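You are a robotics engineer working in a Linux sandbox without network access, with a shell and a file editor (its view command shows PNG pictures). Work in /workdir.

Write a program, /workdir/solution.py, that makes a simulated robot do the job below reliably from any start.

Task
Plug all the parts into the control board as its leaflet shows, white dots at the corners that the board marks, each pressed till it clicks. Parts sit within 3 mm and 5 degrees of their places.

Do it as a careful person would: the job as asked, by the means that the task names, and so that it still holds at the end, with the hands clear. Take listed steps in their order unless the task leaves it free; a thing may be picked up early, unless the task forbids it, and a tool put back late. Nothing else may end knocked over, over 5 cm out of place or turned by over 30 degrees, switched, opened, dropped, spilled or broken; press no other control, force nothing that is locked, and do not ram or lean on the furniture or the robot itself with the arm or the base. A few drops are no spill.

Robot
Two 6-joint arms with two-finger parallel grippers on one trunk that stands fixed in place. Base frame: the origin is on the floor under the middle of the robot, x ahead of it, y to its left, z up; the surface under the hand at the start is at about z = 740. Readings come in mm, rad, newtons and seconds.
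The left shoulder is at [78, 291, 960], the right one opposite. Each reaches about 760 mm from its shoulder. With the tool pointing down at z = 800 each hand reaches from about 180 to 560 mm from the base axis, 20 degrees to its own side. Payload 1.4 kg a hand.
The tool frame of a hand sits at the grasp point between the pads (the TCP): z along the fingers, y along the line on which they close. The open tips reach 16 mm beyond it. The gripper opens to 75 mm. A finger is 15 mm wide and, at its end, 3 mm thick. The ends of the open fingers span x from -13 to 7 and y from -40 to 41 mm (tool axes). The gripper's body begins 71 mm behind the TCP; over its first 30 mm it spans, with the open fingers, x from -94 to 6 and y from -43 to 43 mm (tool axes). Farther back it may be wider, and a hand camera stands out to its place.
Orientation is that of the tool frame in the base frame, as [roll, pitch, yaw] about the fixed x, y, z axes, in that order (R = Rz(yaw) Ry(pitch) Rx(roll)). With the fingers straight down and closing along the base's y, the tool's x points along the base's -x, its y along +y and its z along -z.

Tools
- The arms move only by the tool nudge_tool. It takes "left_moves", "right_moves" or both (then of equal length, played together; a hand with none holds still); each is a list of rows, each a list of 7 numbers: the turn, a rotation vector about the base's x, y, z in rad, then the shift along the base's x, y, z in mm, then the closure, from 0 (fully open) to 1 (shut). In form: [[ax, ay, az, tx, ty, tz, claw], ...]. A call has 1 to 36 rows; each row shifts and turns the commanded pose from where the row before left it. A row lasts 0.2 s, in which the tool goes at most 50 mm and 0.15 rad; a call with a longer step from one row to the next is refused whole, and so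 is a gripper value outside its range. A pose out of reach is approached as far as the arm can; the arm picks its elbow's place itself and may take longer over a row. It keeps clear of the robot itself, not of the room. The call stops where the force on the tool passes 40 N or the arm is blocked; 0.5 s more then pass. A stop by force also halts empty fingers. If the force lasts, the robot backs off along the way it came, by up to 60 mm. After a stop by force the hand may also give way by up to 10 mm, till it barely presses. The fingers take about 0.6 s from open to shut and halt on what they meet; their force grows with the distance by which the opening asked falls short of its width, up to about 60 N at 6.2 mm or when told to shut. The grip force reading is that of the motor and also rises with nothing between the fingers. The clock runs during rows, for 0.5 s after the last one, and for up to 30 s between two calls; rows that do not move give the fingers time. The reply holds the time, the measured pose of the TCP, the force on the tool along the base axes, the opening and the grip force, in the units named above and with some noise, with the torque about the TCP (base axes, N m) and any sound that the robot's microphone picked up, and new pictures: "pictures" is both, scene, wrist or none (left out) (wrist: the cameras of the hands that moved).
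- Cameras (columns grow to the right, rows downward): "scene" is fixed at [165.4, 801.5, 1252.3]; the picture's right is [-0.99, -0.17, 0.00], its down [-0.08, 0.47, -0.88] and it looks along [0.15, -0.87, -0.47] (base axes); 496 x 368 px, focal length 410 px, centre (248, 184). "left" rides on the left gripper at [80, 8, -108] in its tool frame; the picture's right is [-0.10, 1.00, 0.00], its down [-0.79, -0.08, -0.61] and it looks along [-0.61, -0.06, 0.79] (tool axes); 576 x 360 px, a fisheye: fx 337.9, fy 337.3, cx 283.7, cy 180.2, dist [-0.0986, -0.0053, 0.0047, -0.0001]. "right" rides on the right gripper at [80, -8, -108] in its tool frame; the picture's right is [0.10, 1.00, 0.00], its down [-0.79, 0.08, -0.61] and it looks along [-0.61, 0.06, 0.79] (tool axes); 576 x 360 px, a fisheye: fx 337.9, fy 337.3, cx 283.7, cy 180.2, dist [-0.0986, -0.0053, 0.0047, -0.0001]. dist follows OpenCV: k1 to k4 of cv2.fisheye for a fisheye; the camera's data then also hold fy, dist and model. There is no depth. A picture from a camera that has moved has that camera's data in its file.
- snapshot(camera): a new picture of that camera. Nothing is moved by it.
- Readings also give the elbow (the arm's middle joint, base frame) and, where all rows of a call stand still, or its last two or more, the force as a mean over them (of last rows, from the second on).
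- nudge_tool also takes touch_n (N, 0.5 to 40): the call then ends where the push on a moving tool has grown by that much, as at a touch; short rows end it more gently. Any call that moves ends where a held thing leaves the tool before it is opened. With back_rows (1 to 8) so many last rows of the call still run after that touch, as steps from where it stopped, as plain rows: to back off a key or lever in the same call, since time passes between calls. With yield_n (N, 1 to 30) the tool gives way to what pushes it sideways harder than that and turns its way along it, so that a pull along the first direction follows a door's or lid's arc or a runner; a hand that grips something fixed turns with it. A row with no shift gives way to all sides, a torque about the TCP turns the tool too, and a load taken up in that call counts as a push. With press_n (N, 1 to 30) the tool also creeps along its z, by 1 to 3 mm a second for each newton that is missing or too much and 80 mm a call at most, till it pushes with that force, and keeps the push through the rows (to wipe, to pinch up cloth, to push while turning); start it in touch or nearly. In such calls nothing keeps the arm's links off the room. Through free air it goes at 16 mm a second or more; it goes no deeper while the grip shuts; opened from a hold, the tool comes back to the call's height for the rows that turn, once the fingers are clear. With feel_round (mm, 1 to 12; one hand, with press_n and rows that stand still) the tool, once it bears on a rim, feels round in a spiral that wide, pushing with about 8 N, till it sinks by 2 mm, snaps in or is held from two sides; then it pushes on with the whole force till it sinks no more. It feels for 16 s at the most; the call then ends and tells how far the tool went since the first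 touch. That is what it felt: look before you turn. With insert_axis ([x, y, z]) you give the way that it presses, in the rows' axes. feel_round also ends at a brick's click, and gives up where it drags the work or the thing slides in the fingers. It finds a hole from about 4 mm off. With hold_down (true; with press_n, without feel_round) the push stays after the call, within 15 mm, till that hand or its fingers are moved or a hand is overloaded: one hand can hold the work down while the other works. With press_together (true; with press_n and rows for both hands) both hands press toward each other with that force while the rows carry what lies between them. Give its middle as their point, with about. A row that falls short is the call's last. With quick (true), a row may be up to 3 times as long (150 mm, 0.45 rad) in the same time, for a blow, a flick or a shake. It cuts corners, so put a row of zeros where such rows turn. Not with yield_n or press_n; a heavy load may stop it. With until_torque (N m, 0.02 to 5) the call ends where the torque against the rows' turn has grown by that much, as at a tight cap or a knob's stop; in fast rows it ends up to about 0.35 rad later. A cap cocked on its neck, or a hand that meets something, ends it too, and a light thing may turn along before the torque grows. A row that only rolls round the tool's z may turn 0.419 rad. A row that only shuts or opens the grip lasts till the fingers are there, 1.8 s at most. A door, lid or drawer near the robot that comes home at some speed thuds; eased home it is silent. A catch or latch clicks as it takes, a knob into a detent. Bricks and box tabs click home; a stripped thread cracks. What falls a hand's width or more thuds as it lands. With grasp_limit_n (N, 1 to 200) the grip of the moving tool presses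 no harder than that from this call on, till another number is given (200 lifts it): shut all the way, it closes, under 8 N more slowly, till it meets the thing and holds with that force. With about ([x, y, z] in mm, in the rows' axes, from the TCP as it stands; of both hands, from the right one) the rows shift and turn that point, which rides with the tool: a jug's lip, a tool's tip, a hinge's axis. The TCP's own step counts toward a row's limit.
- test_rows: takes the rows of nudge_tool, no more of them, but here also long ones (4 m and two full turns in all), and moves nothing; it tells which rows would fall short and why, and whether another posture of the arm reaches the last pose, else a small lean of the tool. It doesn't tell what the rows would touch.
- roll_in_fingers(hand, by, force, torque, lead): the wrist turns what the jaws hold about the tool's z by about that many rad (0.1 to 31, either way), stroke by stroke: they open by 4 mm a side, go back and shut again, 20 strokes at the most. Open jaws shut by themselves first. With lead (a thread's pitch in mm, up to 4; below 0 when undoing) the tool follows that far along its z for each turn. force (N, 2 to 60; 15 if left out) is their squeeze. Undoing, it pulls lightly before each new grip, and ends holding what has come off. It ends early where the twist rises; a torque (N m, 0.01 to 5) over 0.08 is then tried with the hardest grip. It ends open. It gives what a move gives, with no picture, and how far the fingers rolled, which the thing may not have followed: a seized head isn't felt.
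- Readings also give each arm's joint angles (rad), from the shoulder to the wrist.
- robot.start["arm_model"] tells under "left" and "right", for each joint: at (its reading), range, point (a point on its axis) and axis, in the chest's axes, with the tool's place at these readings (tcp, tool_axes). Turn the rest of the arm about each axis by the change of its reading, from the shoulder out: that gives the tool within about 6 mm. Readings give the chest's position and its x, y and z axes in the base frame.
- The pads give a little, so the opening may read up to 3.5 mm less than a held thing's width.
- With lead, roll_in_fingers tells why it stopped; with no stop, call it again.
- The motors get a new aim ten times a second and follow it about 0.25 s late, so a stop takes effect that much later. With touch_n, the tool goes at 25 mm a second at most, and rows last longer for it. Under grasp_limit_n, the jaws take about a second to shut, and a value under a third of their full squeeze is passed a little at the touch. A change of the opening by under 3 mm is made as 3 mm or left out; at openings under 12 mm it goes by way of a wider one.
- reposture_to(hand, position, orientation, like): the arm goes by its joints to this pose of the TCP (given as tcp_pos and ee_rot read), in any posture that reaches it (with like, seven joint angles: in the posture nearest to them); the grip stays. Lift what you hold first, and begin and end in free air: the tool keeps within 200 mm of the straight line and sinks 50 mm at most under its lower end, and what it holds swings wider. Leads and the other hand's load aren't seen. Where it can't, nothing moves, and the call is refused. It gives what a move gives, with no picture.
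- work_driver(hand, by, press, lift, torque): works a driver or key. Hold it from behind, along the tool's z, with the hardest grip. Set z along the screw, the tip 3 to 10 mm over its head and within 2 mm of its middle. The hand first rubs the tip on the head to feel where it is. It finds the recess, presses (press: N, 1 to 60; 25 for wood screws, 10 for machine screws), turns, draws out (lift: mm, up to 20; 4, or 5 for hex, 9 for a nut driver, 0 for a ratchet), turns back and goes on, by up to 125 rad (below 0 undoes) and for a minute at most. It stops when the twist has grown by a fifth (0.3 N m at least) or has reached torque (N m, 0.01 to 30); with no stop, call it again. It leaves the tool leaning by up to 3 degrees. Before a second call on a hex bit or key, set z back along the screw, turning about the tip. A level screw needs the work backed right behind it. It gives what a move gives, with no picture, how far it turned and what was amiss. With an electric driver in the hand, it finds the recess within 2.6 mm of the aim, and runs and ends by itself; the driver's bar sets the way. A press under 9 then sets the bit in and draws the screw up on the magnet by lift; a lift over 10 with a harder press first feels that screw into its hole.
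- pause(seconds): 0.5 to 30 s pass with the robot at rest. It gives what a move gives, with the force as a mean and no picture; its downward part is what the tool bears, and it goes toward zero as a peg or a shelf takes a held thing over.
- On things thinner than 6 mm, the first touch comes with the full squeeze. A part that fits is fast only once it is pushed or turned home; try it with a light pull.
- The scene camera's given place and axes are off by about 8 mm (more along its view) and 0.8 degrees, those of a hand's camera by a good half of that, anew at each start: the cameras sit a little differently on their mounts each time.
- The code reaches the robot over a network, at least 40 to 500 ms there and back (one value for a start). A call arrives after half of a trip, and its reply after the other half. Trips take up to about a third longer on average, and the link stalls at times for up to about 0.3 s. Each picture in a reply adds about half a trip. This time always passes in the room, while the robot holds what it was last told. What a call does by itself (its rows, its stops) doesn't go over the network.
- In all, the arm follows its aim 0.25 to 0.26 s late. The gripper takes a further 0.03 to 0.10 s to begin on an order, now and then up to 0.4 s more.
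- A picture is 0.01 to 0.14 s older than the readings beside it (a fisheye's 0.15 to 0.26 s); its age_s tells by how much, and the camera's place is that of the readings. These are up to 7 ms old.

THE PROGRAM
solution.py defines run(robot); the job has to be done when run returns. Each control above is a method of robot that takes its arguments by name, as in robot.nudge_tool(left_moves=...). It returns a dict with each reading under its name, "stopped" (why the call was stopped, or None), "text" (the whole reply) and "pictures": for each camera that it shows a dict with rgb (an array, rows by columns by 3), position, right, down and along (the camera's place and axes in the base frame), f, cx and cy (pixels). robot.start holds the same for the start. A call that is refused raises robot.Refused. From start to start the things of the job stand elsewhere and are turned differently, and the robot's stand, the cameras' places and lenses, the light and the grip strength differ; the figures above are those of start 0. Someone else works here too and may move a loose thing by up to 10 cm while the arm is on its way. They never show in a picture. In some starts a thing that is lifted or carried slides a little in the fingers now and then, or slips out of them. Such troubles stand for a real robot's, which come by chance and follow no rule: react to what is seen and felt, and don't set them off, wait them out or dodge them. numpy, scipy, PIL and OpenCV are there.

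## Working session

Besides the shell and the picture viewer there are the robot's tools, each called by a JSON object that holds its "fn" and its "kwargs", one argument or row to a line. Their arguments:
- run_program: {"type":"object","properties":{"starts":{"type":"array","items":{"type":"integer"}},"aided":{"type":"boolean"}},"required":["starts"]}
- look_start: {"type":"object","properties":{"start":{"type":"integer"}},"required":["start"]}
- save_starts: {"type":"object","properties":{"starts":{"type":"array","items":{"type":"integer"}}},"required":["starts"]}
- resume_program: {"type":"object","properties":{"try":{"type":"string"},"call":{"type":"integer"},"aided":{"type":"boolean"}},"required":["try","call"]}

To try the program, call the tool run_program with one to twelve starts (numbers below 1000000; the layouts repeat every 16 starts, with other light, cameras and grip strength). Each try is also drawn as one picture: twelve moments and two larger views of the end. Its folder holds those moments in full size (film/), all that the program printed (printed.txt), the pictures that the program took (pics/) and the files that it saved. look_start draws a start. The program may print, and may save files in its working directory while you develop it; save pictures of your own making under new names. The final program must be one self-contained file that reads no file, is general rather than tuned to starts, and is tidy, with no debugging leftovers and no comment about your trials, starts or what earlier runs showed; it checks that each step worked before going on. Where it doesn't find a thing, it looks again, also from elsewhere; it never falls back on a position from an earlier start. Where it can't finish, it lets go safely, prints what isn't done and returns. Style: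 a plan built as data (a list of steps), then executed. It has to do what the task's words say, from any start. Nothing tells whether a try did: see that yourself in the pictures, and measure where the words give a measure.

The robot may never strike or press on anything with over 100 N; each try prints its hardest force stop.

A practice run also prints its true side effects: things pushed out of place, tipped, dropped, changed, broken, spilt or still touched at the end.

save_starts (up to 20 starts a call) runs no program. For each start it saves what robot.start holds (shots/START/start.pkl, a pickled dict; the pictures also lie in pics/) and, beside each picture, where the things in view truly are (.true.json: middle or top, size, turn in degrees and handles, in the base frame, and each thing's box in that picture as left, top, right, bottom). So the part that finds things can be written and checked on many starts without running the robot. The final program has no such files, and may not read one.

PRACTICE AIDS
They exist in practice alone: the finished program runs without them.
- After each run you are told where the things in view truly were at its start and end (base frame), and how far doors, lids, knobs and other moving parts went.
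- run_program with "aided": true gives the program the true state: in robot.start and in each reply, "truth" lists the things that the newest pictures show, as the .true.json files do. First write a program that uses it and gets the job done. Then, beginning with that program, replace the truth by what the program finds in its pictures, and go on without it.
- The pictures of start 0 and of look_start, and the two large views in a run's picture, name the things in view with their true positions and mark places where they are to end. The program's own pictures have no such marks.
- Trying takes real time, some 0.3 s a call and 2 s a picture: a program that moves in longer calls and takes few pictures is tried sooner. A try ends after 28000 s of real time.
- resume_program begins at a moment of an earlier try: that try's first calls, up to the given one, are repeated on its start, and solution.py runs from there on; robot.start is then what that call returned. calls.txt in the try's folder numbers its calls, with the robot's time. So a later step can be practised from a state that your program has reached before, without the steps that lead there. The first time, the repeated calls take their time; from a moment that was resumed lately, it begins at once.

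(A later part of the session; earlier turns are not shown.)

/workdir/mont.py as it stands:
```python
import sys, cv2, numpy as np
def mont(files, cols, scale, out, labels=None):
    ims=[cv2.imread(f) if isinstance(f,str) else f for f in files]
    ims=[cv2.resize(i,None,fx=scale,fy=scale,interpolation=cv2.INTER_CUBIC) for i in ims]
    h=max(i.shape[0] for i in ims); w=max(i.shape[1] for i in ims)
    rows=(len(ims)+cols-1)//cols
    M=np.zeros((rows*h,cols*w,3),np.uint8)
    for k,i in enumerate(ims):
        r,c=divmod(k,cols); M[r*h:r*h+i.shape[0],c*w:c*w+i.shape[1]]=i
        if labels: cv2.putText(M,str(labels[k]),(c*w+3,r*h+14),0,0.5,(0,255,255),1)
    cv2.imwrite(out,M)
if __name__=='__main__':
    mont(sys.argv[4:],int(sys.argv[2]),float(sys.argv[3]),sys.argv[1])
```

```bash
cd /workdir; cat src/a_head.py src/b_shapes.py src/c_model.py src/d_render.py
```

```text
"""Plugs the fifteen loose parts into the control board in the order of its leaflet.

Lengths are in mm. Poses are 4 x 4 matrices. The bench frame has its origin on the blue mat under
the middle of the board, x away from the robot, y to its left and z up.
"""
import functools
import itertools
from collections import namedtuple

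import cv2
import numpy as np
from scipy.ndimage import map_coordinates
from scipy.optimize import least_squares
from scipy.spatial import ConvexHull
from scipy.spatial.transform import Rotation

DEG = np.pi / 180


# ---------------------------------------------------------------- poses

def turn(vector):
    return cv2.Rodrigues(np.array(vector, float))[0]


def turn_vector(rotation):
    return Rotation.from_matrix(rotation).as_rotvec()


def pose(rotation=None, place=(0, 0, 0)):
    result = np.eye(4)
    if rotation is not None:
        result[:3, :3] = rotation
    result[:3, 3] = place
    return result


def shift(x=0.0, y=0.0, z=0.0):
    return pose(None, (x, y, z))


def spin(axis, degrees):
    return pose(turn(np.eye(3)["xyz".index(axis)] * degrees * DEG))


def inverse(frame):
    return pose(frame[:3, :3].T, -frame[:3, :3].T @ frame[:3, 3])


def carry(frame, points):
    return np.asarray(points, float) @ frame[:3, :3].T + frame[:3, 3]


def moved(frame, twist):
    """The frame turned about its own origin and shifted, both along the outer axes."""
    return pose(turn(twist[:3]) @ frame[:3, :3], frame[:3, 3] + twist[3:])


def twist_between(start, end):
    return np.r_[turn_vector(end[:3, :3] @ start[:3, :3].T), end[:3, 3] - start[:3, 3]]


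def apart(a, b):
    """Distance in mm and angle in degrees between two poses."""
    twist = twist_between(a, b)
    return np.linalg.norm(twist[3:]), np.linalg.norm(twist[:3]) / DEG


# ---------------------------------------------------------------- shapes

Solid = namedtuple("Solid", "material x y z form", defaults=[None])


class Shape:
    """A rigid set of solids. Their form is None for a box, "round" for an upright cylinder, or a hull."""

    def __init__(self, solids):
        solids = [Solid(*solid) for solid in solids]
        self.materials = np.array([MATERIALS.index(s.material) for s in solids])
        self.low, self.high = np.array([(s.x, s.y, s.z) for s in solids], float).transpose(2, 0, 1)
        self.forms = [s.form for s in solids]
        steps = np.array(list(itertools.product((0, 0.5, 1), repeat=3)))
        self.lattice = self.low[:, None] + steps * (self.high - self.low)[:, None]


def hull(material, corners):
    planes = np.unique(ConvexHull(corners).equations.round(5), axis=0)
    return material, *zip(np.min(corners, 0), np.max(corners, 0)), planes.astype(np.float32)


def box(material, x, y, size_x, size_y, bottom, top):
    return material, (x - size_x / 2, x + size_x / 2), (y - size_y / 2, y + size_y / 2), (bottom, top)


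def cylinder(material, x, y, diameter, bottom, top):
    return box(material, x, y, diameter, diameter, bottom, top) + ("round",)


def walls(material, x, y, size_x, size_y, thickness, bottom, top):
    """Four walls round an opening of the given size."""
    return [solid for side in (-1, 1) for solid in (
        box(material, x + side * (size_x + thickness) / 2, y, thickness, size_y + 2 * thickness, bottom, top),
        box(material, x, y + side * (size_y + thickness) / 2, size_x, thickness, bottom, top))]


PALETTE = dict(void=(120, 120, 120), table=(200, 203, 200), cutting=(45, 90, 75), mat=(72, 110, 160),
               wood=(170, 130, 80), plate=(85, 88, 92), pcb=(44, 104, 70), black=(40, 41, 44),
               white=(225, 228, 230), print=(130, 165, 150), green=(60, 150, 75), orange=(225, 130, 45),
               grey=(110, 115, 125), metal=(150, 150, 152), yellow=(215, 180, 35), red=(205, 50, 50),
               blue=(35, 60, 150))
MATERIALS = list(PALETTE)
COLOURS = np.array(list(PALETTE.values()), float)

# ---------------------------------------------------------------- the bench

TABLE, BOARD_TOP, RIM = -8.0, 17.6, 8.0
MAT = (-179.5, 159.5), (-299, 300)
Socket = namedtuple("Socket", "x y size_x size_y material dotted print_width")
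SOCKETS = {
    "CPU": Socket(-44, -36, 18.2, 44.2, "black", True, 11),
    "DRV A": Socket(4, 16, 16.2, 22.3, "black", True, 17),
    "DRV B": Socket(4, -20, 16.2, 22.3, "black", True, 17),
    "5 V": Socket(4, -56, 21.1, 15.1, "black", True, 8),
    "RX": Socket(4, -90, 13.2, 21.1, "black", True, 7.5),
    "K1": Socket(4, 88, 13.2, 20.4, "black", False, 7),
    "K2": Socket(4, 52, 13.2, 20.4, "black", False, 7),
    "SENSORS": Socket(46, -70, 9.5, 32.1, "grey", True, 24),
    "POWER": Socket(46, -8, 9.5, 24.4, "orange", True, 20),
    "MOTOR B": Socket(46, 46, 9.5, 17.0, "green", True, 22),
    "MOTOR A": Socket(46, 88, 9.5, 17.0, "green", True, 22),
    "50 A": Socket(-44, 12, 4.7, 26.6, "white", False, 11),
    "40 A": Socket(-44, 50, 4.7, 26.6, "white", False, 11),
    "30 A": Socket(-44, 88, 4.7, 26.6, "white", False, 11),
}
SHAFT = (-44, -88)
HOLDERS = [(110, 216, 18.2, 44.6), (45, 165.7, 15.3, 21.6), (45, 246, 13.4, 21.3), (-25.2, 165.7, 16.4, 22.5),
           (-25.2, 246, 16.4, 22.5), (-95.3, 165.7, 20.6, 13.4), (-95.3, 246, 13.5, 20.4),
           (110, -209.3, 9, 31.5), (40, -169.6, 9, 16.3), (40, -249.3, 9, 16.3), (-27.6, -169.6, 9, 23.8),
           (-94.6, -174.7, 4.5, 26.6), (-94.6, -254.4, 4.5, 26.6), (-150, -174.7, 4.5, 26.6)]


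def bench_solids():
    solids = [("table", (-215, 330), (-560, 560), (-38, TABLE - 1)),
              ("cutting", (-201, 169), (-308, 308), (TABLE - 1, TABLE + 1)),
              ("wood", *MAT, (TABLE + 1, -3)), ("mat", *MAT, (-3, 0)),
              box("plate", 0, 0, 152, 232, 0, 7.8), box("black", 0, 0, 132, 212, 7.8, BOARD_TOP - 2),
              box("pcb", 0, 0, 140, 220, BOARD_TOP - 2, BOARD_TOP),
              box("print", 63, 20, 3.5, 61, BOARD_TOP, BOARD_TOP + 0.05),
              box("metal", *SHAFT, 12.7, 12.7, BOARD_TOP, BOARD_TOP + 7),
              cylinder("metal", *SHAFT, 5.8, BOARD_TOP, BOARD_TOP + 22)]
    for s in SOCKETS.values():
        solids += walls(s.material, s.x, s.y, s.size_x, s.size_y, 2, BOARD_TOP, BOARD_TOP + RIM)
        solids.append(box("print", s.x - s.size_x / 2 - 5.7, s.y, 3.8, s.print_width, BOARD_TOP, BOARD_TOP + 0.05))
        if s.dotted:
            solids.append(cylinder("white", s.x - s.size_x / 2 - 3.7, s.y + s.size_y / 2 + 4.2, 5,
                                   BOARD_TOP, BOARD_TOP + 0.1))
    for holder in HOLDERS:
        solids += walls("black", *holder, 7, 0, 7.9)
    return solids


BENCH = (Shape(bench_solids()), np.eye(4))


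# ---------------------------------------------------------------- drawing what a camera should see

class Lens:
    """The fisheye of a hand camera."""

    def __init__(self, picture):
        self.focus = np.array([picture["f"], picture["fy"]])
        self.centre = np.array([picture["cx"], picture["cy"]])
        self.dist = np.r_[picture["dist"][::-1], 1.0]
        self.size = np.array(picture["rgb"].shape[1::-1])
        self.grids = {}

    def project(self, points):
        radius = np.hypot(points[..., 0], points[..., 1]) + 1e-9
        angle = np.minimum(np.arctan2(radius, points[..., 2]), 1.6)
        bent = angle * np.polyval(self.dist, angle * angle)
        return points[..., :2] * (bent / radius)[..., None] * self.focus + self.centre

    def rays(self, pixels):
        flat = (pixels - self.centre) / self.focus
        bent = np.linalg.norm(flat, axis=-1) + 1e-9
        angles = np.linspace(0, 1.6, 2000)
        angle = np.interp(bent, angles * np.polyval(self.dist, angles ** 2), angles)
        return np.concatenate([flat * (np.sin(angle) / bent)[..., None], np.cos(angle)[..., None]], -1)

    def grid(self, scale):
        """Per pixel of the scaled picture: a jittered ray, and how the pixel follows a point at distance 1."""
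        if scale not in self.grids:
            width, height = (self.size * scale).astype(int)
            pixels = np.stack(np.meshgrid(np.arange(width), np.arange(height)), -1)
            jitter = (pixels @ [[0.7549, 0.5698], [0.5698, 0.2451]]) % 1
            rays = self.rays((pixels + jitter) / scale - 0.5)
            slope = np.stack([self.project(rays + e * 1e-4) - self.project(rays) for e in np.eye(3)], -1)
            self.grids[scale] = rays.astype(np.float32), (slope * 1e4 * scale).astype(np.float32)
        return self.grids[scale]


def enter_box(origin, rays, low, high):
    """Distance at which each ray enters the box (inf where it misses) and the axis of that face."""
    a = [(low[k] - origin[k]) / rays[k] for k in range(3)]
    b = [(high[k] - origin[k]) / rays[k] for k in range(3)]
    x, y, z = map(np.minimum, a, b)
    near = np.maximum(np.maximum(x, y), z)
    far = functools.reduce(np.minimum, map(np.maximum, a, b))
    return np.where((near < far) & (near > 0), near, np.inf), np.where(z == near, 2, y == near)


def enter_cylinder(origin, rays, low, high):
    x, y = origin[0] - (low[0] + high[0]) / 2, origin[1] - (low[1] + high[1]) / 2
    square = rays[0] ** 2 + rays[1] ** 2
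    middle = -(x * rays[0] + y * rays[1]) / square
    half = np.sqrt(np.maximum(middle ** 2 - (x * x + y * y - ((high[0] - low[0]) / 2) ** 2) / square, 0))
    a, b = (low[2] - origin[2]) / rays[2], (high[2] - origin[2]) / rays[2]
    cap = np.minimum(a, b)
    near, far = np.maximum(cap, middle - half), np.minimum(np.maximum(a, b), middle + half)
    return np.where((near < far) & (near > 0), near, np.inf), 2 * (cap == near)


def enter_hull(origin, rays, planes):
    slopes = np.tensordot(planes[:, :3], rays, 1)
    reach = -(planes @ np.float32([*origin, 1]))[:, None, None] / slopes
    entries = np.where(slopes < 0, reach, -np.inf)
    near, far = entries.max(0), np.where(slopes < 0, np.inf, reach).min(0)
    return np.where((near < far) & (near > 0), near, np.inf), np.abs(planes[:, :3]).argmax(1)[entries.argmax(0)]


Drawing = namedtuple("Drawing", "face depth body material upward")


def draw(lens, camera, bodies, window, scale):
    """Casts the rays of a window (left, top, right, bottom) at (shape, pose) pairs.

    Gives each pixel's face and depth, and each face's body, material and slope. Face 0 is the void.
    """
    left, top, right, bottom = (int(edge * scale) for edge in window)
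    rays = lens.grid(scale)[0][top:bottom, left:right]
    face = np.zeros(rays.shape[:2], np.int32)
    depth = np.full(rays.shape[:2], 1e4, np.float32)
    owners, materials, upward = [-1], [0], [0.0]
    for index, (shape, frame) in enumerate(bodies):
        view = inverse(camera) @ frame
        pixels = (lens.project(carry(view, shape.lattice)) + 0.5) * scale - (left, top)
        low, high = pixels.min(1), pixels.max(1)
        pad = 1 + 0.04 * (high - low).max(1, keepdims=True)
        low, high = (np.clip(edge, 0, face.shape[::-1]).astype(int) for edge in (low - pad, high + pad + 1))
        seen = np.flatnonzero((high > low).all(1))
        if not len(seen):
            continue
        first, last = low[seen].min(0), high[seen].max(0)
        patch = rays[first[1]:last[1], first[0]:last[0]]
        local = (view[:3, :3].T.astype(np.float32) @ patch.reshape(-1, 3).T + 1e-9).reshape(3, *patch.shape[:2])
        origin = inverse(view)[:3, 3].tolist()
        for k in seen:
            (u0, v0), (u1, v1) = low[k], high[k]
            part = local[:, v0 - first[1]:v1 - first[1], u0 - first[0]:u1 - first[0]]
            if isinstance(shape.forms[k], np.ndarray):
                distance, axis = enter_hull(origin, part, shape.forms[k])
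            else:
                enter = enter_cylinder if shape.forms[k] else enter_box
                distance, axis = enter(origin, part, shape.low[k].tolist(), shape.high[k].tolist())
            nearer = distance < depth[v0:v1, u0:u1]
            np.copyto(depth[v0:v1, u0:u1], distance, where=nearer)
            np.copyto(face[v0:v1, u0:u1], axis + len(owners), where=nearer)
            owners += [index] * 3
            materials += [shape.materials[k]] * 3
            upward += list(frame[2, :3] * np.where(origin > shape.low[k], 1, -1))
    return Drawing(face, depth, np.array(owners), np.array(materials), np.array(upward))
```

```bash
cd /workdir; cat src/e_compare.py src/f_kin.py
```

```text
# ---------------------------------------------------------------- comparing a picture with a drawing

def blur(image, sigma):
    if sigma < 4:
        return cv2.GaussianBlur(image, (0, 0), sigma)
    size = image.shape[1::-1]
    small = cv2.resize(image, (size[0] // 4 + 1, size[1] // 4 + 1), interpolation=cv2.INTER_AREA)
    return cv2.resize(cv2.GaussianBlur(small, (0, 0), sigma / 4), size)


class Shot:
    """A picture of a hand camera, white-balanced, with the pixels that the robot does not hide."""

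    def __init__(self, lens, rgb, clear, softness=0.9, balance=1.0):
        self.lens, self.softness = lens, softness
        self.image = rgb.astype(np.float32) * np.float32(balance)
        self.clear = clear.astype(np.float32)
        self.whole = (0, 0, *lens.size)
        self.scaled = {}

    def patch(self, window, scale):
        if scale not in self.scaled:
            method = cv2.INTER_AREA if scale < 1 else cv2.INTER_LINEAR
            self.scaled[scale] = [cv2.resize(layer, None, fx=scale, fy=scale, interpolation=method)
                                  for layer in (self.image, self.clear)]
        left, top, right, bottom = (int(edge * scale) for edge in window)
        return [layer[top:bottom, left:right] for layer in self.scaled[scale]]


def nominal_colours(drawing):
    light = np.interp(drawing.upward, (-1, 0, 1), (0.3, 0.52, 1.0))
    return (COLOURS[drawing.material] * light[:, None]).astype(np.float32)


def paint(shot, drawing, window, scale, smooth, reach):
    """Colours a drawing like the picture: one colour for like faces, and slowly changing light.

    Gives the smoothed picture, the coloured drawing and the trust in each pixel.
    """
    image, clear = shot.patch(window, scale)
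    image = blur(image, smooth)
    sigma = np.hypot(smooth, shot.softness * scale)
    clear = cv2.erode(clear * (drawing.face > 0), np.ones((2 * int(sigma) + 3,) * 2))
    colours = nominal_colours(drawing)
    kinds = (drawing.body * len(MATERIALS) + drawing.material) * 3 + np.arange(len(colours)) % 3
    kinds = np.unique(kinds, return_inverse=True)[1]
    groups, trust = kinds[drawing.face].ravel(), clear
    for step in range(3):
        model, weight = blur(colours[drawing.face], sigma), cv2.merge([trust + 1e-4] * 3)
        model *= blur(image * weight, reach) / blur(model * weight, reach)
        error = blur(cv2.transform((image - model) ** 2, np.ones((1, 3))), 1.5)
        trust = clear / (1 + error / (1500 if step < 2 else 500))
        if step < 2:
            seen, drawn = (np.stack([np.bincount(groups, layer.ravel(), kinds.max() + 1)
                                     for layer in cv2.split(blur(source * weight, sigma))], 1)
                           for source in (image, model))
            colours *= np.clip((seen + 400) / (drawn + 400), 0.5, 2)[kinds].astype(np.float32)
    return image, model, trust


def pull(shot, camera, bodies, movers, pivot, window, scale, smooth=0.8, reach=8):
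    """Normal equations for the twist about the pivot that brings the moving bodies onto the picture.

    Also gives how well their edges agree with it, from 0 to 1.
    """
    drawing = draw(shot.lens, camera, bodies, window, scale)
    image, model, trust = paint(shot, drawing, window, scale, smooth, reach)
    kernel = np.ones((2 * int(1.5 * np.hypot(smooth, shot.softness * scale) + 0.5) + 1,) * 2)
    moving = np.isin(drawing.body, movers)[drawing.face]
    depth = cv2.erode(np.where(moving, drawing.depth, np.float32(1e4)), kernel)
    hidden = cv2.erode(np.where(moving, np.float32(1e4), drawing.depth), kernel) < depth - 8
    along_u, along_v = (cv2.Sobel(model, -1, a, 1 - a, scale=1 / 8) for a in (1, 0))
    strength = cv2.transform(along_u ** 2 + along_v ** 2, np.ones((1, 3)))
    rows, columns = np.nonzero((strength > 6) & (trust > 0.01) & (depth < 2000) & ~hidden)
    if len(rows) < 30:
        return np.zeros((6, 6)), np.zeros(6), 0.0
    rays, slopes = (g[rows + int(window[1] * scale), columns + int(window[0] * scale)] for g in shot.lens.grid(scale))
    depth, weight = depth[rows, columns, None], trust[rows, columns, None]
    slopes = slopes @ camera[:3, :3].T / depth[..., None]
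    arms = carry(camera, rays * depth) - pivot
    flow = np.concatenate([np.cross(arms[:, None], slopes), slopes], -1)
    gradient = np.stack([along_u[rows, columns], along_v[rows, columns]], -1)
    jacobian = (-gradient @ flow).reshape(-1, 6)
    weighted = jacobian * np.repeat(weight, 3, 0)
    seen = np.stack([cv2.Sobel(image, -1, a, 1 - a, scale=1 / 8)[rows, columns] for a in (1, 0)], -1)
    norms = [np.sqrt((g ** 2).sum((1, 2)) + 4) for g in (gradient, seen)]
    agreement = np.average((gradient * seen).sum((1, 2)) / norms[0] / norms[1], weights=np.minimum(norms[0], 20))
    noise = 3000 * max(scale, 1) ** 2
    return (weighted.T @ jacobian / noise, weighted.T @ (image - model)[rows, columns].ravel() / noise, agreement)


def locate_camera(shot, guess, bodies, doubt, scales=(0.5, 0.5, 1, 1)):
    """Moves a guess of the camera's pose until the bench fits the picture.

    doubt is the guess's spread in degrees and mm. Gives the pose, the information that the picture
    holds about it and the agreement.
    """
    prior = np.diag(np.repeat([1 / (doubt[0] * DEG) ** 2, 1 / doubt[1] ** 2], 3))
    camera = guess
    for scale in scales:
        information, gradient, agreement = pull(shot, camera, bodies, range(len(bodies)), camera[:3, 3],
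                                                shot.whole, scale)
        step = np.linalg.solve(information + prior, -gradient - prior @ twist_between(guess, camera))
        camera = moved(camera, step * (1.5 if scale < 1 else 1.15))
    return camera, information, agreement


def tones(image):
    """Greenness, blueness and darkness: what tells the board, the mat and the holders apart."""
    red, green, blue = cv2.split(np.log(image + 15))
    return cv2.merge([2 * (green - red), 2 * (blue - green), np.clip(4.3 - np.maximum(green, blue), 0, 0.5) * 2])


def search_camera(shot, guess, bodies, reach):
    """Locates a camera whose guess may be off by some degrees, and by reach mm along the table."""
    cell = 5
    floor = np.stack([*np.mgrid[-260:240:cell, -400:400:cell], np.full((100, 160), 10)], -1)

    def from_above(image, camera):
        pixels = shot.lens.project(carry(inverse(camera), floor)).astype(np.float32)
        return cv2.remap(image, pixels, None, cv2.INTER_LINEAR)

    above = shift(z=700) @ spin("x", 180) @ spin("z", 90)
    drawing = draw(shot.lens, above, bodies, shot.whole, 1)
    plan = blur(from_above(tones(nominal_colours(drawing)[drawing.face]), above), 1)
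    margin = int(reach / cell)
    plan = cv2.copyMakeBorder(plan - blur(plan, 12), *[margin] * 4, cv2.BORDER_CONSTANT)
    seen, guesses = cv2.merge([tones(blur(shot.image, 2)), shot.clear]), []
    for roll, pitch, yaw in itertools.product((-4, 0, 4), repeat=3):
        camera = moved(guess, np.r_[roll, pitch, yaw, 0, 0, 0] * DEG)
        view = from_above(seen, camera)
        weight = view[..., 3:] * (np.linalg.norm(floor - camera[:3, 3], axis=-1) < 2.5 * camera[2, 3])[..., None]
        weight, view = np.repeat(weight, 3, 2), view[..., :3]
        view = (view - blur(view * weight, 12) / (blur(weight, 12) + 1e-3)) * weight
        scores = cv2.matchTemplate(plan, view, cv2.TM_CCORR)
        scores /= np.sqrt(cv2.matchTemplate(plan ** 2, weight, cv2.TM_CCORR).clip(0) * (view ** 2).sum()) + 10
        _, score, _, (column, row) = cv2.minMaxLoc(scores)
        guesses.append((score, shift((row - margin) * cell, (column - margin) * cell) @ camera))
    guesses.sort(key=lambda entry: -entry[0])
    rough = [locate_camera(shot, camera, bodies, (6, 30), (0.25,) * 5 + (0.5,) * 3) for _, camera in guesses[:4]]
    return locate_camera(shot, max(rough, key=lambda fit: fit[2])[0], bodies, (3, 10), (0.5, 0.5, 0.5, 1, 1, 1))


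# ---------------------------------------------------------------- the arm's joints

JOINT_LOW = np.array([-2.58, -1.53, 0.30, -1.53, -1.53, -2.05])
JOINT_HIGH = np.array([2.58, 2.05, 3.05, 1.53, 1.53, 2.05])
JOINT_AXES = np.array([(0, 0, 1), (0, 1, 0), (0, 1, 0), (0, 1, 0), (-1, 0, 0), (0, 0, 1)], float)
JOINT_STEPS = np.array([(0, 0, 0), (20, 0, 0), (0, 0, 264), (-60, 0, 245), (0, 0, 74), (0, 0, 0)], float)
WRIST_TO_TOOL = np.array([44, 0, 166.3])
SHOULDER = {"left": np.array([60, 300, 960.0]), "right": np.array([60, -300, 960.0])}
SIDE = {"left": 1, "right": -1}


def joints_for(side, tools):
    """Joint angles for tool poses in the base frame (one or a stack), elbow up; nan where out of reach."""
    axes = tools[..., :3, :3]
    x, y, z = np.moveaxis(tools[..., :3, 3] - axes @ WRIST_TO_TOOL - SHOULDER[side], -1, 0)
    swing = np.arctan2(y, x)
    cos, sin = np.cos(swing)[..., None], np.sin(swing)[..., None]
    outward = cos * axes[..., 0, :] + sin * axes[..., 1, :]
    across = cos * axes[..., 1, :] - sin * axes[..., 0, :]
    pitch = np.arctan2(outward[..., 2], axes[..., 2, 2]) % (2 * np.pi)
    reach, height = np.hypot(x, y) - 20 - 74 * np.sin(pitch), z - 74 * np.cos(pitch)
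    upper, fore = 264, np.hypot(60, 245)
    bend = (reach ** 2 + height ** 2 - upper ** 2 - fore ** 2) / (2 * upper * fore)
    bend = np.arccos(np.where(np.abs(bend) < 1, bend, np.nan))
    shoulder = np.arctan2(reach, height) - np.arctan2(fore * np.sin(bend), upper + fore * np.cos(bend))
    elbow = bend + np.arctan2(60, 245)
    return np.stack([swing, shoulder, elbow, pitch - shoulder - elbow, np.arcsin(across[..., 2].clip(-1, 1)),
                     np.arctan2(across[..., 0], across[..., 1])], -1)


def slack(side, tools):
    """How far the tightest joint is from its end, in rad; -1 where out of reach."""
    joints = joints_for(side, tools)
    return np.nan_to_num(np.minimum(joints - JOINT_LOW, JOINT_HIGH - joints).min(-1), nan=-1)


def chain(side, joints):
    """The frames of the six links and of the tool."""
    frames, frame = [], pose(None, SHOULDER[side])
    for step, axis, angle in zip(JOINT_STEPS, JOINT_AXES, joints):
        frame = frame @ pose(turn(axis * angle), step)
        frames.append(frame)
    return frames + [frame @ pose(None, WRIST_TO_TOOL)]
```

```bash
cd /workdir; cat src/g_hand.py; cat solution.py; cat dev.py
```

```text
# ---------------------------------------------------------------- the hand's shape

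FINGER_FRONT, FINGER_TIP = 6.4, 15.7
FINGER_SECTIONS = np.array([  # z, x of the sloping edge, y of the pad, y of the back
    (FINGER_TIP, -5.3, 0.3, 2.7), (-13.4, -28, 0.8, 7.5), (-38, -53, 2, 17.7), (-54, -90, 2.7, 24.3),
    (-66, -94, 3, 25)])
FINGER_OUTLINE = np.array([(6.4, 22.2, -48.7), (6.6, 7.5, -13.4), (6.4, 2.75, 14.7), (5.2, 0.65, 15.7),
                           (-5.3, 0.25, 14.6), (-19.3, 0.1, -3), (-35.9, 1.3, -21.4), (-45.7, 1.95, -31.8)])
WIDEST = 75.0


def finger_shape(sign):
    rings = [[(x, sign * y, z) for x in (FINGER_FRONT, edge) for y in (pad, back)]
             for z, edge, pad, back in FINGER_SECTIONS]
    return Shape([hull("black", a + b) for a, b in zip(rings, rings[1:])]
                 + [("black", (-94, 9), sorted((-45 * sign, 27 * sign)), (-100, -56))])


FINGERS = {sign: finger_shape(sign) for sign in (1, -1)}


def finger_bodies(tool, gap):
    return [(shape, tool @ shift(y=sign * gap / 2)) for sign, shape in FINGERS.items()]


def nominal_mount(side):
    return shift(80, 8 * SIDE[side], -108) @ spin("z", 5.7 * SIDE[side]) @ spin("y", -37.6) @ spin("z", 90)


def outline_distance(rgb):
    """Signed distance from the outline of dark things, on a grid of quarter pixels."""
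    grey = cv2.resize(blur(rgb.astype(np.float32).mean(2), 0.7), None, fx=4, fy=4, interpolation=cv2.INTER_CUBIC)
    low, high = cv2.erode(grey, np.ones((41, 41))), cv2.dilate(grey, np.ones((41, 41)))
    dark = np.where(high - low > 45, grey < (high + low) / 2, grey < 85).astype(np.uint8)
    return blur(cv2.distanceTransform(1 - dark, cv2.DIST_L2, 5) - cv2.distanceTransform(dark, cv2.DIST_L2, 5), 1.5) / 4


def fit_mount(side, lens, views):
    """The camera's pose on the hand, from (picture, gap) views of the fingers before a light wall.

    Also gives the misfit in pixels.
    """
    outline = np.concatenate([np.linspace(a, b, count + 2)[1:-1] for a, b, count in
                              zip(FINGER_OUTLINE, FINGER_OUTLINE[1:], (14, 8, 2, 4, 7, 7, 5))])
    fields = [(outline_distance(rgb), np.concatenate([(outline + (0, gap / 2, 0)) * (1, sign, 1) for sign in FINGERS]))
              for rgb, gap in views]

    def mount(twist):
        return moved(nominal_mount(side), twist * np.repeat([DEG, 1], 3))

    def misfit(twist):
        camera = inverse(mount(twist))
        return np.concatenate([map_coordinates(field, (lens.project(carry(camera, points)) * 4 + 1.5).T[::-1],
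                                               order=1, mode="nearest") for field, points in fields]
                              + [twist * np.repeat([0.4, 0.04], 3)])

    twist = np.zeros(6)
    for tolerance in (3, 0.3):
        twist = least_squares(misfit, twist, loss="soft_l1", f_scale=tolerance).x
    return mount(twist), np.percentile(np.abs(misfit(twist)), 80)


# ---------------------------------------------------------------- where the hand truly is

LINK_MASSES = ((1, 1.4, (0, 0, 130)), (2, 1.0, (-50, 0, 120)), (3, 0.85, (0, 0, 60)), (5, 0.9, (0, 0, 70)))


def gravity_load(side, joints):
    """The torque of the arm's weight on each joint, as a share of the usual one."""
    frames, torques = chain(side, joints), np.zeros(6)
    for link, mass, centre in LINK_MASSES:
        for j in range(link + 1):
            lever = carry(frames[link], centre) - frames[j][:3, 3]
            torques[j] += frames[j][:3, :3] @ JOINT_AXES[j] @ (-lever[1], lever[0], 0) * mass / 100
    return torques / (1, 5, 4, 1, 1, 1)


class Calibration:
    """A Kalman filter that learns from pictures how a hand's true pose follows from its readings."""

    OFFSET, SAG, PLAY, LOCAL, STAND, FLANGE = (slice(6 * k, 6 * k + 6) for k in range(6))
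    LOCAL_SPREAD = np.array([0.08, 0.1, 0.1, 0.2, 0.2, 0.2]) * DEG

    def __init__(self, side, bench_place):
        self.side = side
        self.stand = pose(None, SHOULDER[side] - bench_place)
        self.state = np.zeros(36)
        self.state[self.PLAY] = -0.08 * DEG
        self.spread = np.diag(np.r_[np.array([1.5, 1.5, 1.5, 5, 2.5, 2.5]) * DEG, [0.5 * DEG] * 6, [0.1 * DEG] * 6,
                                    self.LOCAL_SPREAD, [DEG] * 3, 60, 60, 5, [0.5 * DEG] * 3, [1.5] * 3] ** 2)

    def ends(self, state):
        """The base frame in the bench frame, and the true tool frame in the nominal one."""
        return (moved(self.stand, state[self.STAND]) @ pose(None, -SHOULDER[self.side]),
                moved(np.eye(4), state[self.FLANGE]))

    def error(self, state, load, heading):
        return state[self.OFFSET] + state[self.SAG] * load + state[self.PLAY] * heading + state[self.LOCAL]

    def tool(self, joints, heading, state=None, load=None):
        state = self.state if state is None else state
        load = gravity_load(self.side, joints) if load is None else load
        base, flange = self.ends(state)
        return base @ chain(self.side, joints + self.error(state, load, heading))[-1] @ flange

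    def true_joints(self, tools):
        base, flange = self.ends(self.state)
        return joints_for(self.side, inverse(base) @ tools @ inverse(flange))

    def readings(self, tool, heading):
        joints = self.true_joints(tool)
        return joints - self.error(self.state, gravity_load(self.side, joints - self.state[self.OFFSET]), heading)

    def travel(self, angle):
        """What a picture told about one posture holds less the farther the arm has moved since."""
        kept = np.ones(36)
        kept[self.LOCAL] = np.exp(-0.03 - angle / 0.6)
        self.state *= kept
        self.spread *= np.outer(kept, kept)
        self.spread[self.LOCAL, self.LOCAL] += np.diag(self.LOCAL_SPREAD ** 2 * (1 - kept[self.LOCAL] ** 2))

    def linearise(self, joints, heading, mount, state):
        load = gravity_load(self.side, joints)
        camera = self.tool(joints, heading, state, load) @ mount
        slopes = [twist_between(camera, self.tool(joints, heading, state + step, load) @ mount) * 1e4
                  for step in np.eye(36) * 1e-4]
        return camera, np.array(slopes).T

    def learn(self, joints, heading, mount, seen, information):
        noise = np.linalg.inv(information + 1e-6 * np.eye(6)) + np.diag(np.repeat([0.03 * DEG, 0.15], 3) ** 2)
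        state = self.state
        for _ in range(2):
            camera, slopes = self.linearise(joints, heading, mount, state)
            surprise = twist_between(camera, seen) + slopes @ (state - self.state)
            excess = surprise @ np.linalg.solve(slopes @ self.spread @ slopes.T + noise, surprise) / 20
            spread = self.spread.copy()
            spread[self.LOCAL, self.LOCAL] += np.diag(self.LOCAL_SPREAD ** 2) * max(excess - 1, 0) * 4
            gain = spread @ slopes.T @ np.linalg.inv(slopes @ spread @ slopes.T + noise)
            state = self.state + gain @ surprise
        self.state, self.spread = state, spread - gain @ slopes @ spread
        self.spread = (self.spread + self.spread.T) / 2


# ---------------------------------------------------------------- moving a hand

FRICTION = np.array([0.25, 0.9, 0.7, 0.55, 0.55, 0.5]) * DEG
LEVERS = np.array([450, 450, 350, 240, 170, 60])


class Hand:
    """One arm. Its command is kept ahead of the joints by what their friction swallows."""

    def __init__(self, robot, side):
        self.robot, self.side = robot, side
        self.lens = Lens(robot.start["pictures"][side])
        self.mount = nominal_mount(side)
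        self.calibration = None
        self.strain, self.heading, self.closure = np.zeros(6), np.zeros(6), 0.0
        self.softness, self.balance = 0.9, np.ones(3)
        self.read(robot.start)

    def read(self, reply):
        self.reply = reply
        self.reading = pose(Rotation.from_euler("xyz", reply[self.side + "_ee_rot"]).as_matrix(),
                            reply[self.side + "_tcp_pos"])
        self.joints = joints_for(self.side, self.reading)
        self.gap = reply[self.side + "_finger_gap"]

    def tool(self):
        return self.calibration.tool(self.joints, self.heading)

    def call(self, rows, **options):
        before = self.joints
        moves = [[*map(float, row), float(self.closure)] for row in rows]
        self.read(self.robot.nudge_tool(**{self.side + "_moves": moves}, **options))
        if self.calibration:
            self.calibration.travel(np.linalg.norm(self.joints - before))
        return self.joints - before

    def follow(self, path, rest=2, **options):
        """Runs through joint readings, one row to each where the rows' limits allow."""
        commands, last = [self.joints + self.strain], self.joints
        for joints in path:
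            self.heading = np.where(np.abs(joints - last) > 0.02 * DEG, np.sign(joints - last), self.heading)
            self.strain = np.where(np.abs(joints - last) > 0.02 * DEG, self.heading * FRICTION, self.strain)
            commands.append(joints + self.strain)
            last = joints
        rows = []
        for start, end in zip(commands, commands[1:]):
            for count in itertools.count(1):
                tools = [chain(self.side, joints)[-1] for joints in np.linspace(start, end, count + 1)]
                steps = np.array([twist_between(a, b) for a, b in zip(tools, tools[1:])])
                if (np.linalg.norm(steps.reshape(-1, 2, 3), axis=2) < (0.145, 45)).all():
                    break
            rows += list(steps)
        rows += [np.zeros(6)] * rest
        while len(rows) > 36:
            self.call(rows[:30])
            if self.reply["stopped"]:
                return False
            rows = rows[30:]
        self.call(rows, **options)
        self.strain = np.clip(commands[-1] - self.joints, -FRICTION, FRICTION)
        return not self.reply["stopped"]

    def open_to(self, gap, rows=4, **options):
        self.closure = float(np.clip(1 - gap / WIDEST, 0, 1))
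        self.call(np.zeros((rows, 6)), **options)

    def picture(self):
        return self.reply["pictures"][self.side]["rgb"]
import sys; sys.path.insert(0,'/workdir')
from built import *
import pickle,time
cv2.setNumThreads(1)
BOARD=(Shape([s for s in bench_solids() if s[0]=='mat' or (s[3][1]>5 and abs(np.mean(s[2]))<120 and s[1][0]>-80 and s[1][1]<80)]),np.eye(4))
def att(yaw,pitch): return spin('z',yaw)@spin('y',180-pitch)
def shot(h):
    d=draw(h.lens,h.mount,finger_bodies(np.eye(4),h.gap),(0,0,576,360),.5)
    m=cv2.resize(cv2.dilate((d.face>0).astype(np.uint8),np.ones((3,3))),(576,360))
    vig=np.hypot(*(np.indices((360,576))-np.array([180,284])[:,None,None]))<315
    return Shot(h.lens,h.picture(),(m==0)&vig)
def run(robot):
    log=[]; H=[Hand(robot,s) for s in('left','right')]; mounts={}
    def go(h,q,**k):
        h.follow(np.linspace(h.joints,q,4)[1:],rest=3,**k)
        if h.reply['stopped']: print('stopped',h.reply['stopped'])
    def rec(h,kind,**k): log.append(dict(kind=kind,side=h.side,r=h.reply,heading=h.heading,mount=h.mount,**k))
    park=lambda h:joints_for(h.side,shift(300,400*SIDE[h.side],1030)@att(25*SIDE[h.side],70))
    for h in sorted(H,key=lambda h:-abs(h.reading[1,3])):
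        go(h,park(h),pictures='wrist'); v=[(h.picture(),h.gap)]; rec(h,'f'); h.open_to(38,8,pictures='wrist'); v.append((h.picture(),h.gap)); rec(h,'f')
        h.mount,e=fit_mount(h.side,h.lens,v); print(h.side,(twist_between(nominal_mount(h.side),h.mount)/np.repeat([DEG,1],3)).round(1),round(e,2)); h.closure=0.
    place=np.array([480,0,748.])
    for h in H:
        s=SIDE[h.side]; h.calibration=c=Calibration(h.side,place)
        go(h,joints_for(h.side,shift(400,120*s,990)@att(-20*s,8)),pictures='wrist')
        cam,info,a=search_camera(shot(h),h.tool()@h.mount,[BENCH],160); c.learn(h.joints,h.heading,h.mount,cam,info); rec(h,'v',cam=cam,a=a); A=[a]
        for k,(x,y) in enumerate([(0,40),(130,90),(110,290),(-10,230),(-130,310),(-140,100)]):
            best=None
            for yaw in range(-90,91,10):
                for pitch in range(-10,41,5):
                    R=att(yaw,pitch)@h.mount; ray=R[:3,:3]@[0,-np.sin(.27),np.cos(.27)]
                    T=pose(R[:3,:3],np.array([x,y*s,0])-ray*290)@inverse(h.mount); q=c.true_joints(T)-c.state[:6]
                    if np.isnan(q).any() or min((q-JOINT_LOW).min(),(JOINT_HIGH-q).min())<.1 or T[2,3]<105 or (T[0,3]>60 and pitch<10) or carry(c.ends(c.state)[0],[0,0,0])[0]+250>(T@h.mount)[0,3]+60: continue
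                    cost=abs(pitch)+.25*abs(yaw-s*[-40,0,0,-70,-60,-90][k])
                    if best is None or cost<best[0]: best=(cost,q)
            if best is None: print('none',k); continue
            go(h,best[1],pictures='wrist')
            if k==0: cam,info,a=search_camera(shot(h),h.tool()@h.mount,[BENCH],40)
            else: cam,info,a=locate_camera(shot(h),h.tool()@h.mount,[BENCH],(1,4),(.25,.25,.5,.5,.5,1,1))
            if a>.5: c.learn(h.joints,h.heading,h.mount,cam,info)
            rec(h,'v',cam=h.tool()@h.mount,a=a); A.append(a)
        place=inverse(c.ends(c.state)[0])[:3,3]; print(np.round(A,2),place.round())
        go(h,park(h))
    pickle.dump(log,open('log.pkl','wb'))
import glob,pickle,sys,time,warnings
import mont
def load(skip=()):
    src=''.join(open(f).read() for f in sorted(glob.glob('/workdir/src/*.py')) if f.split('/')[-1][0] not in skip)
    open('/workdir/built.py','w').write(src)
load()
from built import *
np.set_printoptions(precision=2,suppress=True,linewidth=170)
def views(run):
    return [e for e in pickle.load(open(f'/workdir/runs/{run}/log.pkl','rb')) if e['r']['pictures']]
def campose(p):
    u,_,v=np.linalg.svd(np.array([p['right'],p['down'],p['along']]).T); return pose(u@v,p['position'])
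def toolpose(r,side): return pose(Rotation.from_euler('xyz',r[side+'_ee_rot']).as_matrix(),r[side+'_tcp_pos'])
def overlay(lens,rgb,camera,bodies,window=(0,0,576,360),k=2):
    d=draw(lens,camera,bodies,window,2); im=cv2.resize(rgb[window[1]:window[3],window[0]:window[2]],None,fx=2,fy=2,interpolation=cv2.INTER_CUBIC)[...,::-1].copy()
    f=d.face; e=(f!=np.roll(f,1,0))|(f!=np.roll(f,1,1)); e&=(np.indices(f.shape).sum(0)%2==0); im[e]=(255,0,255)
    return im
```

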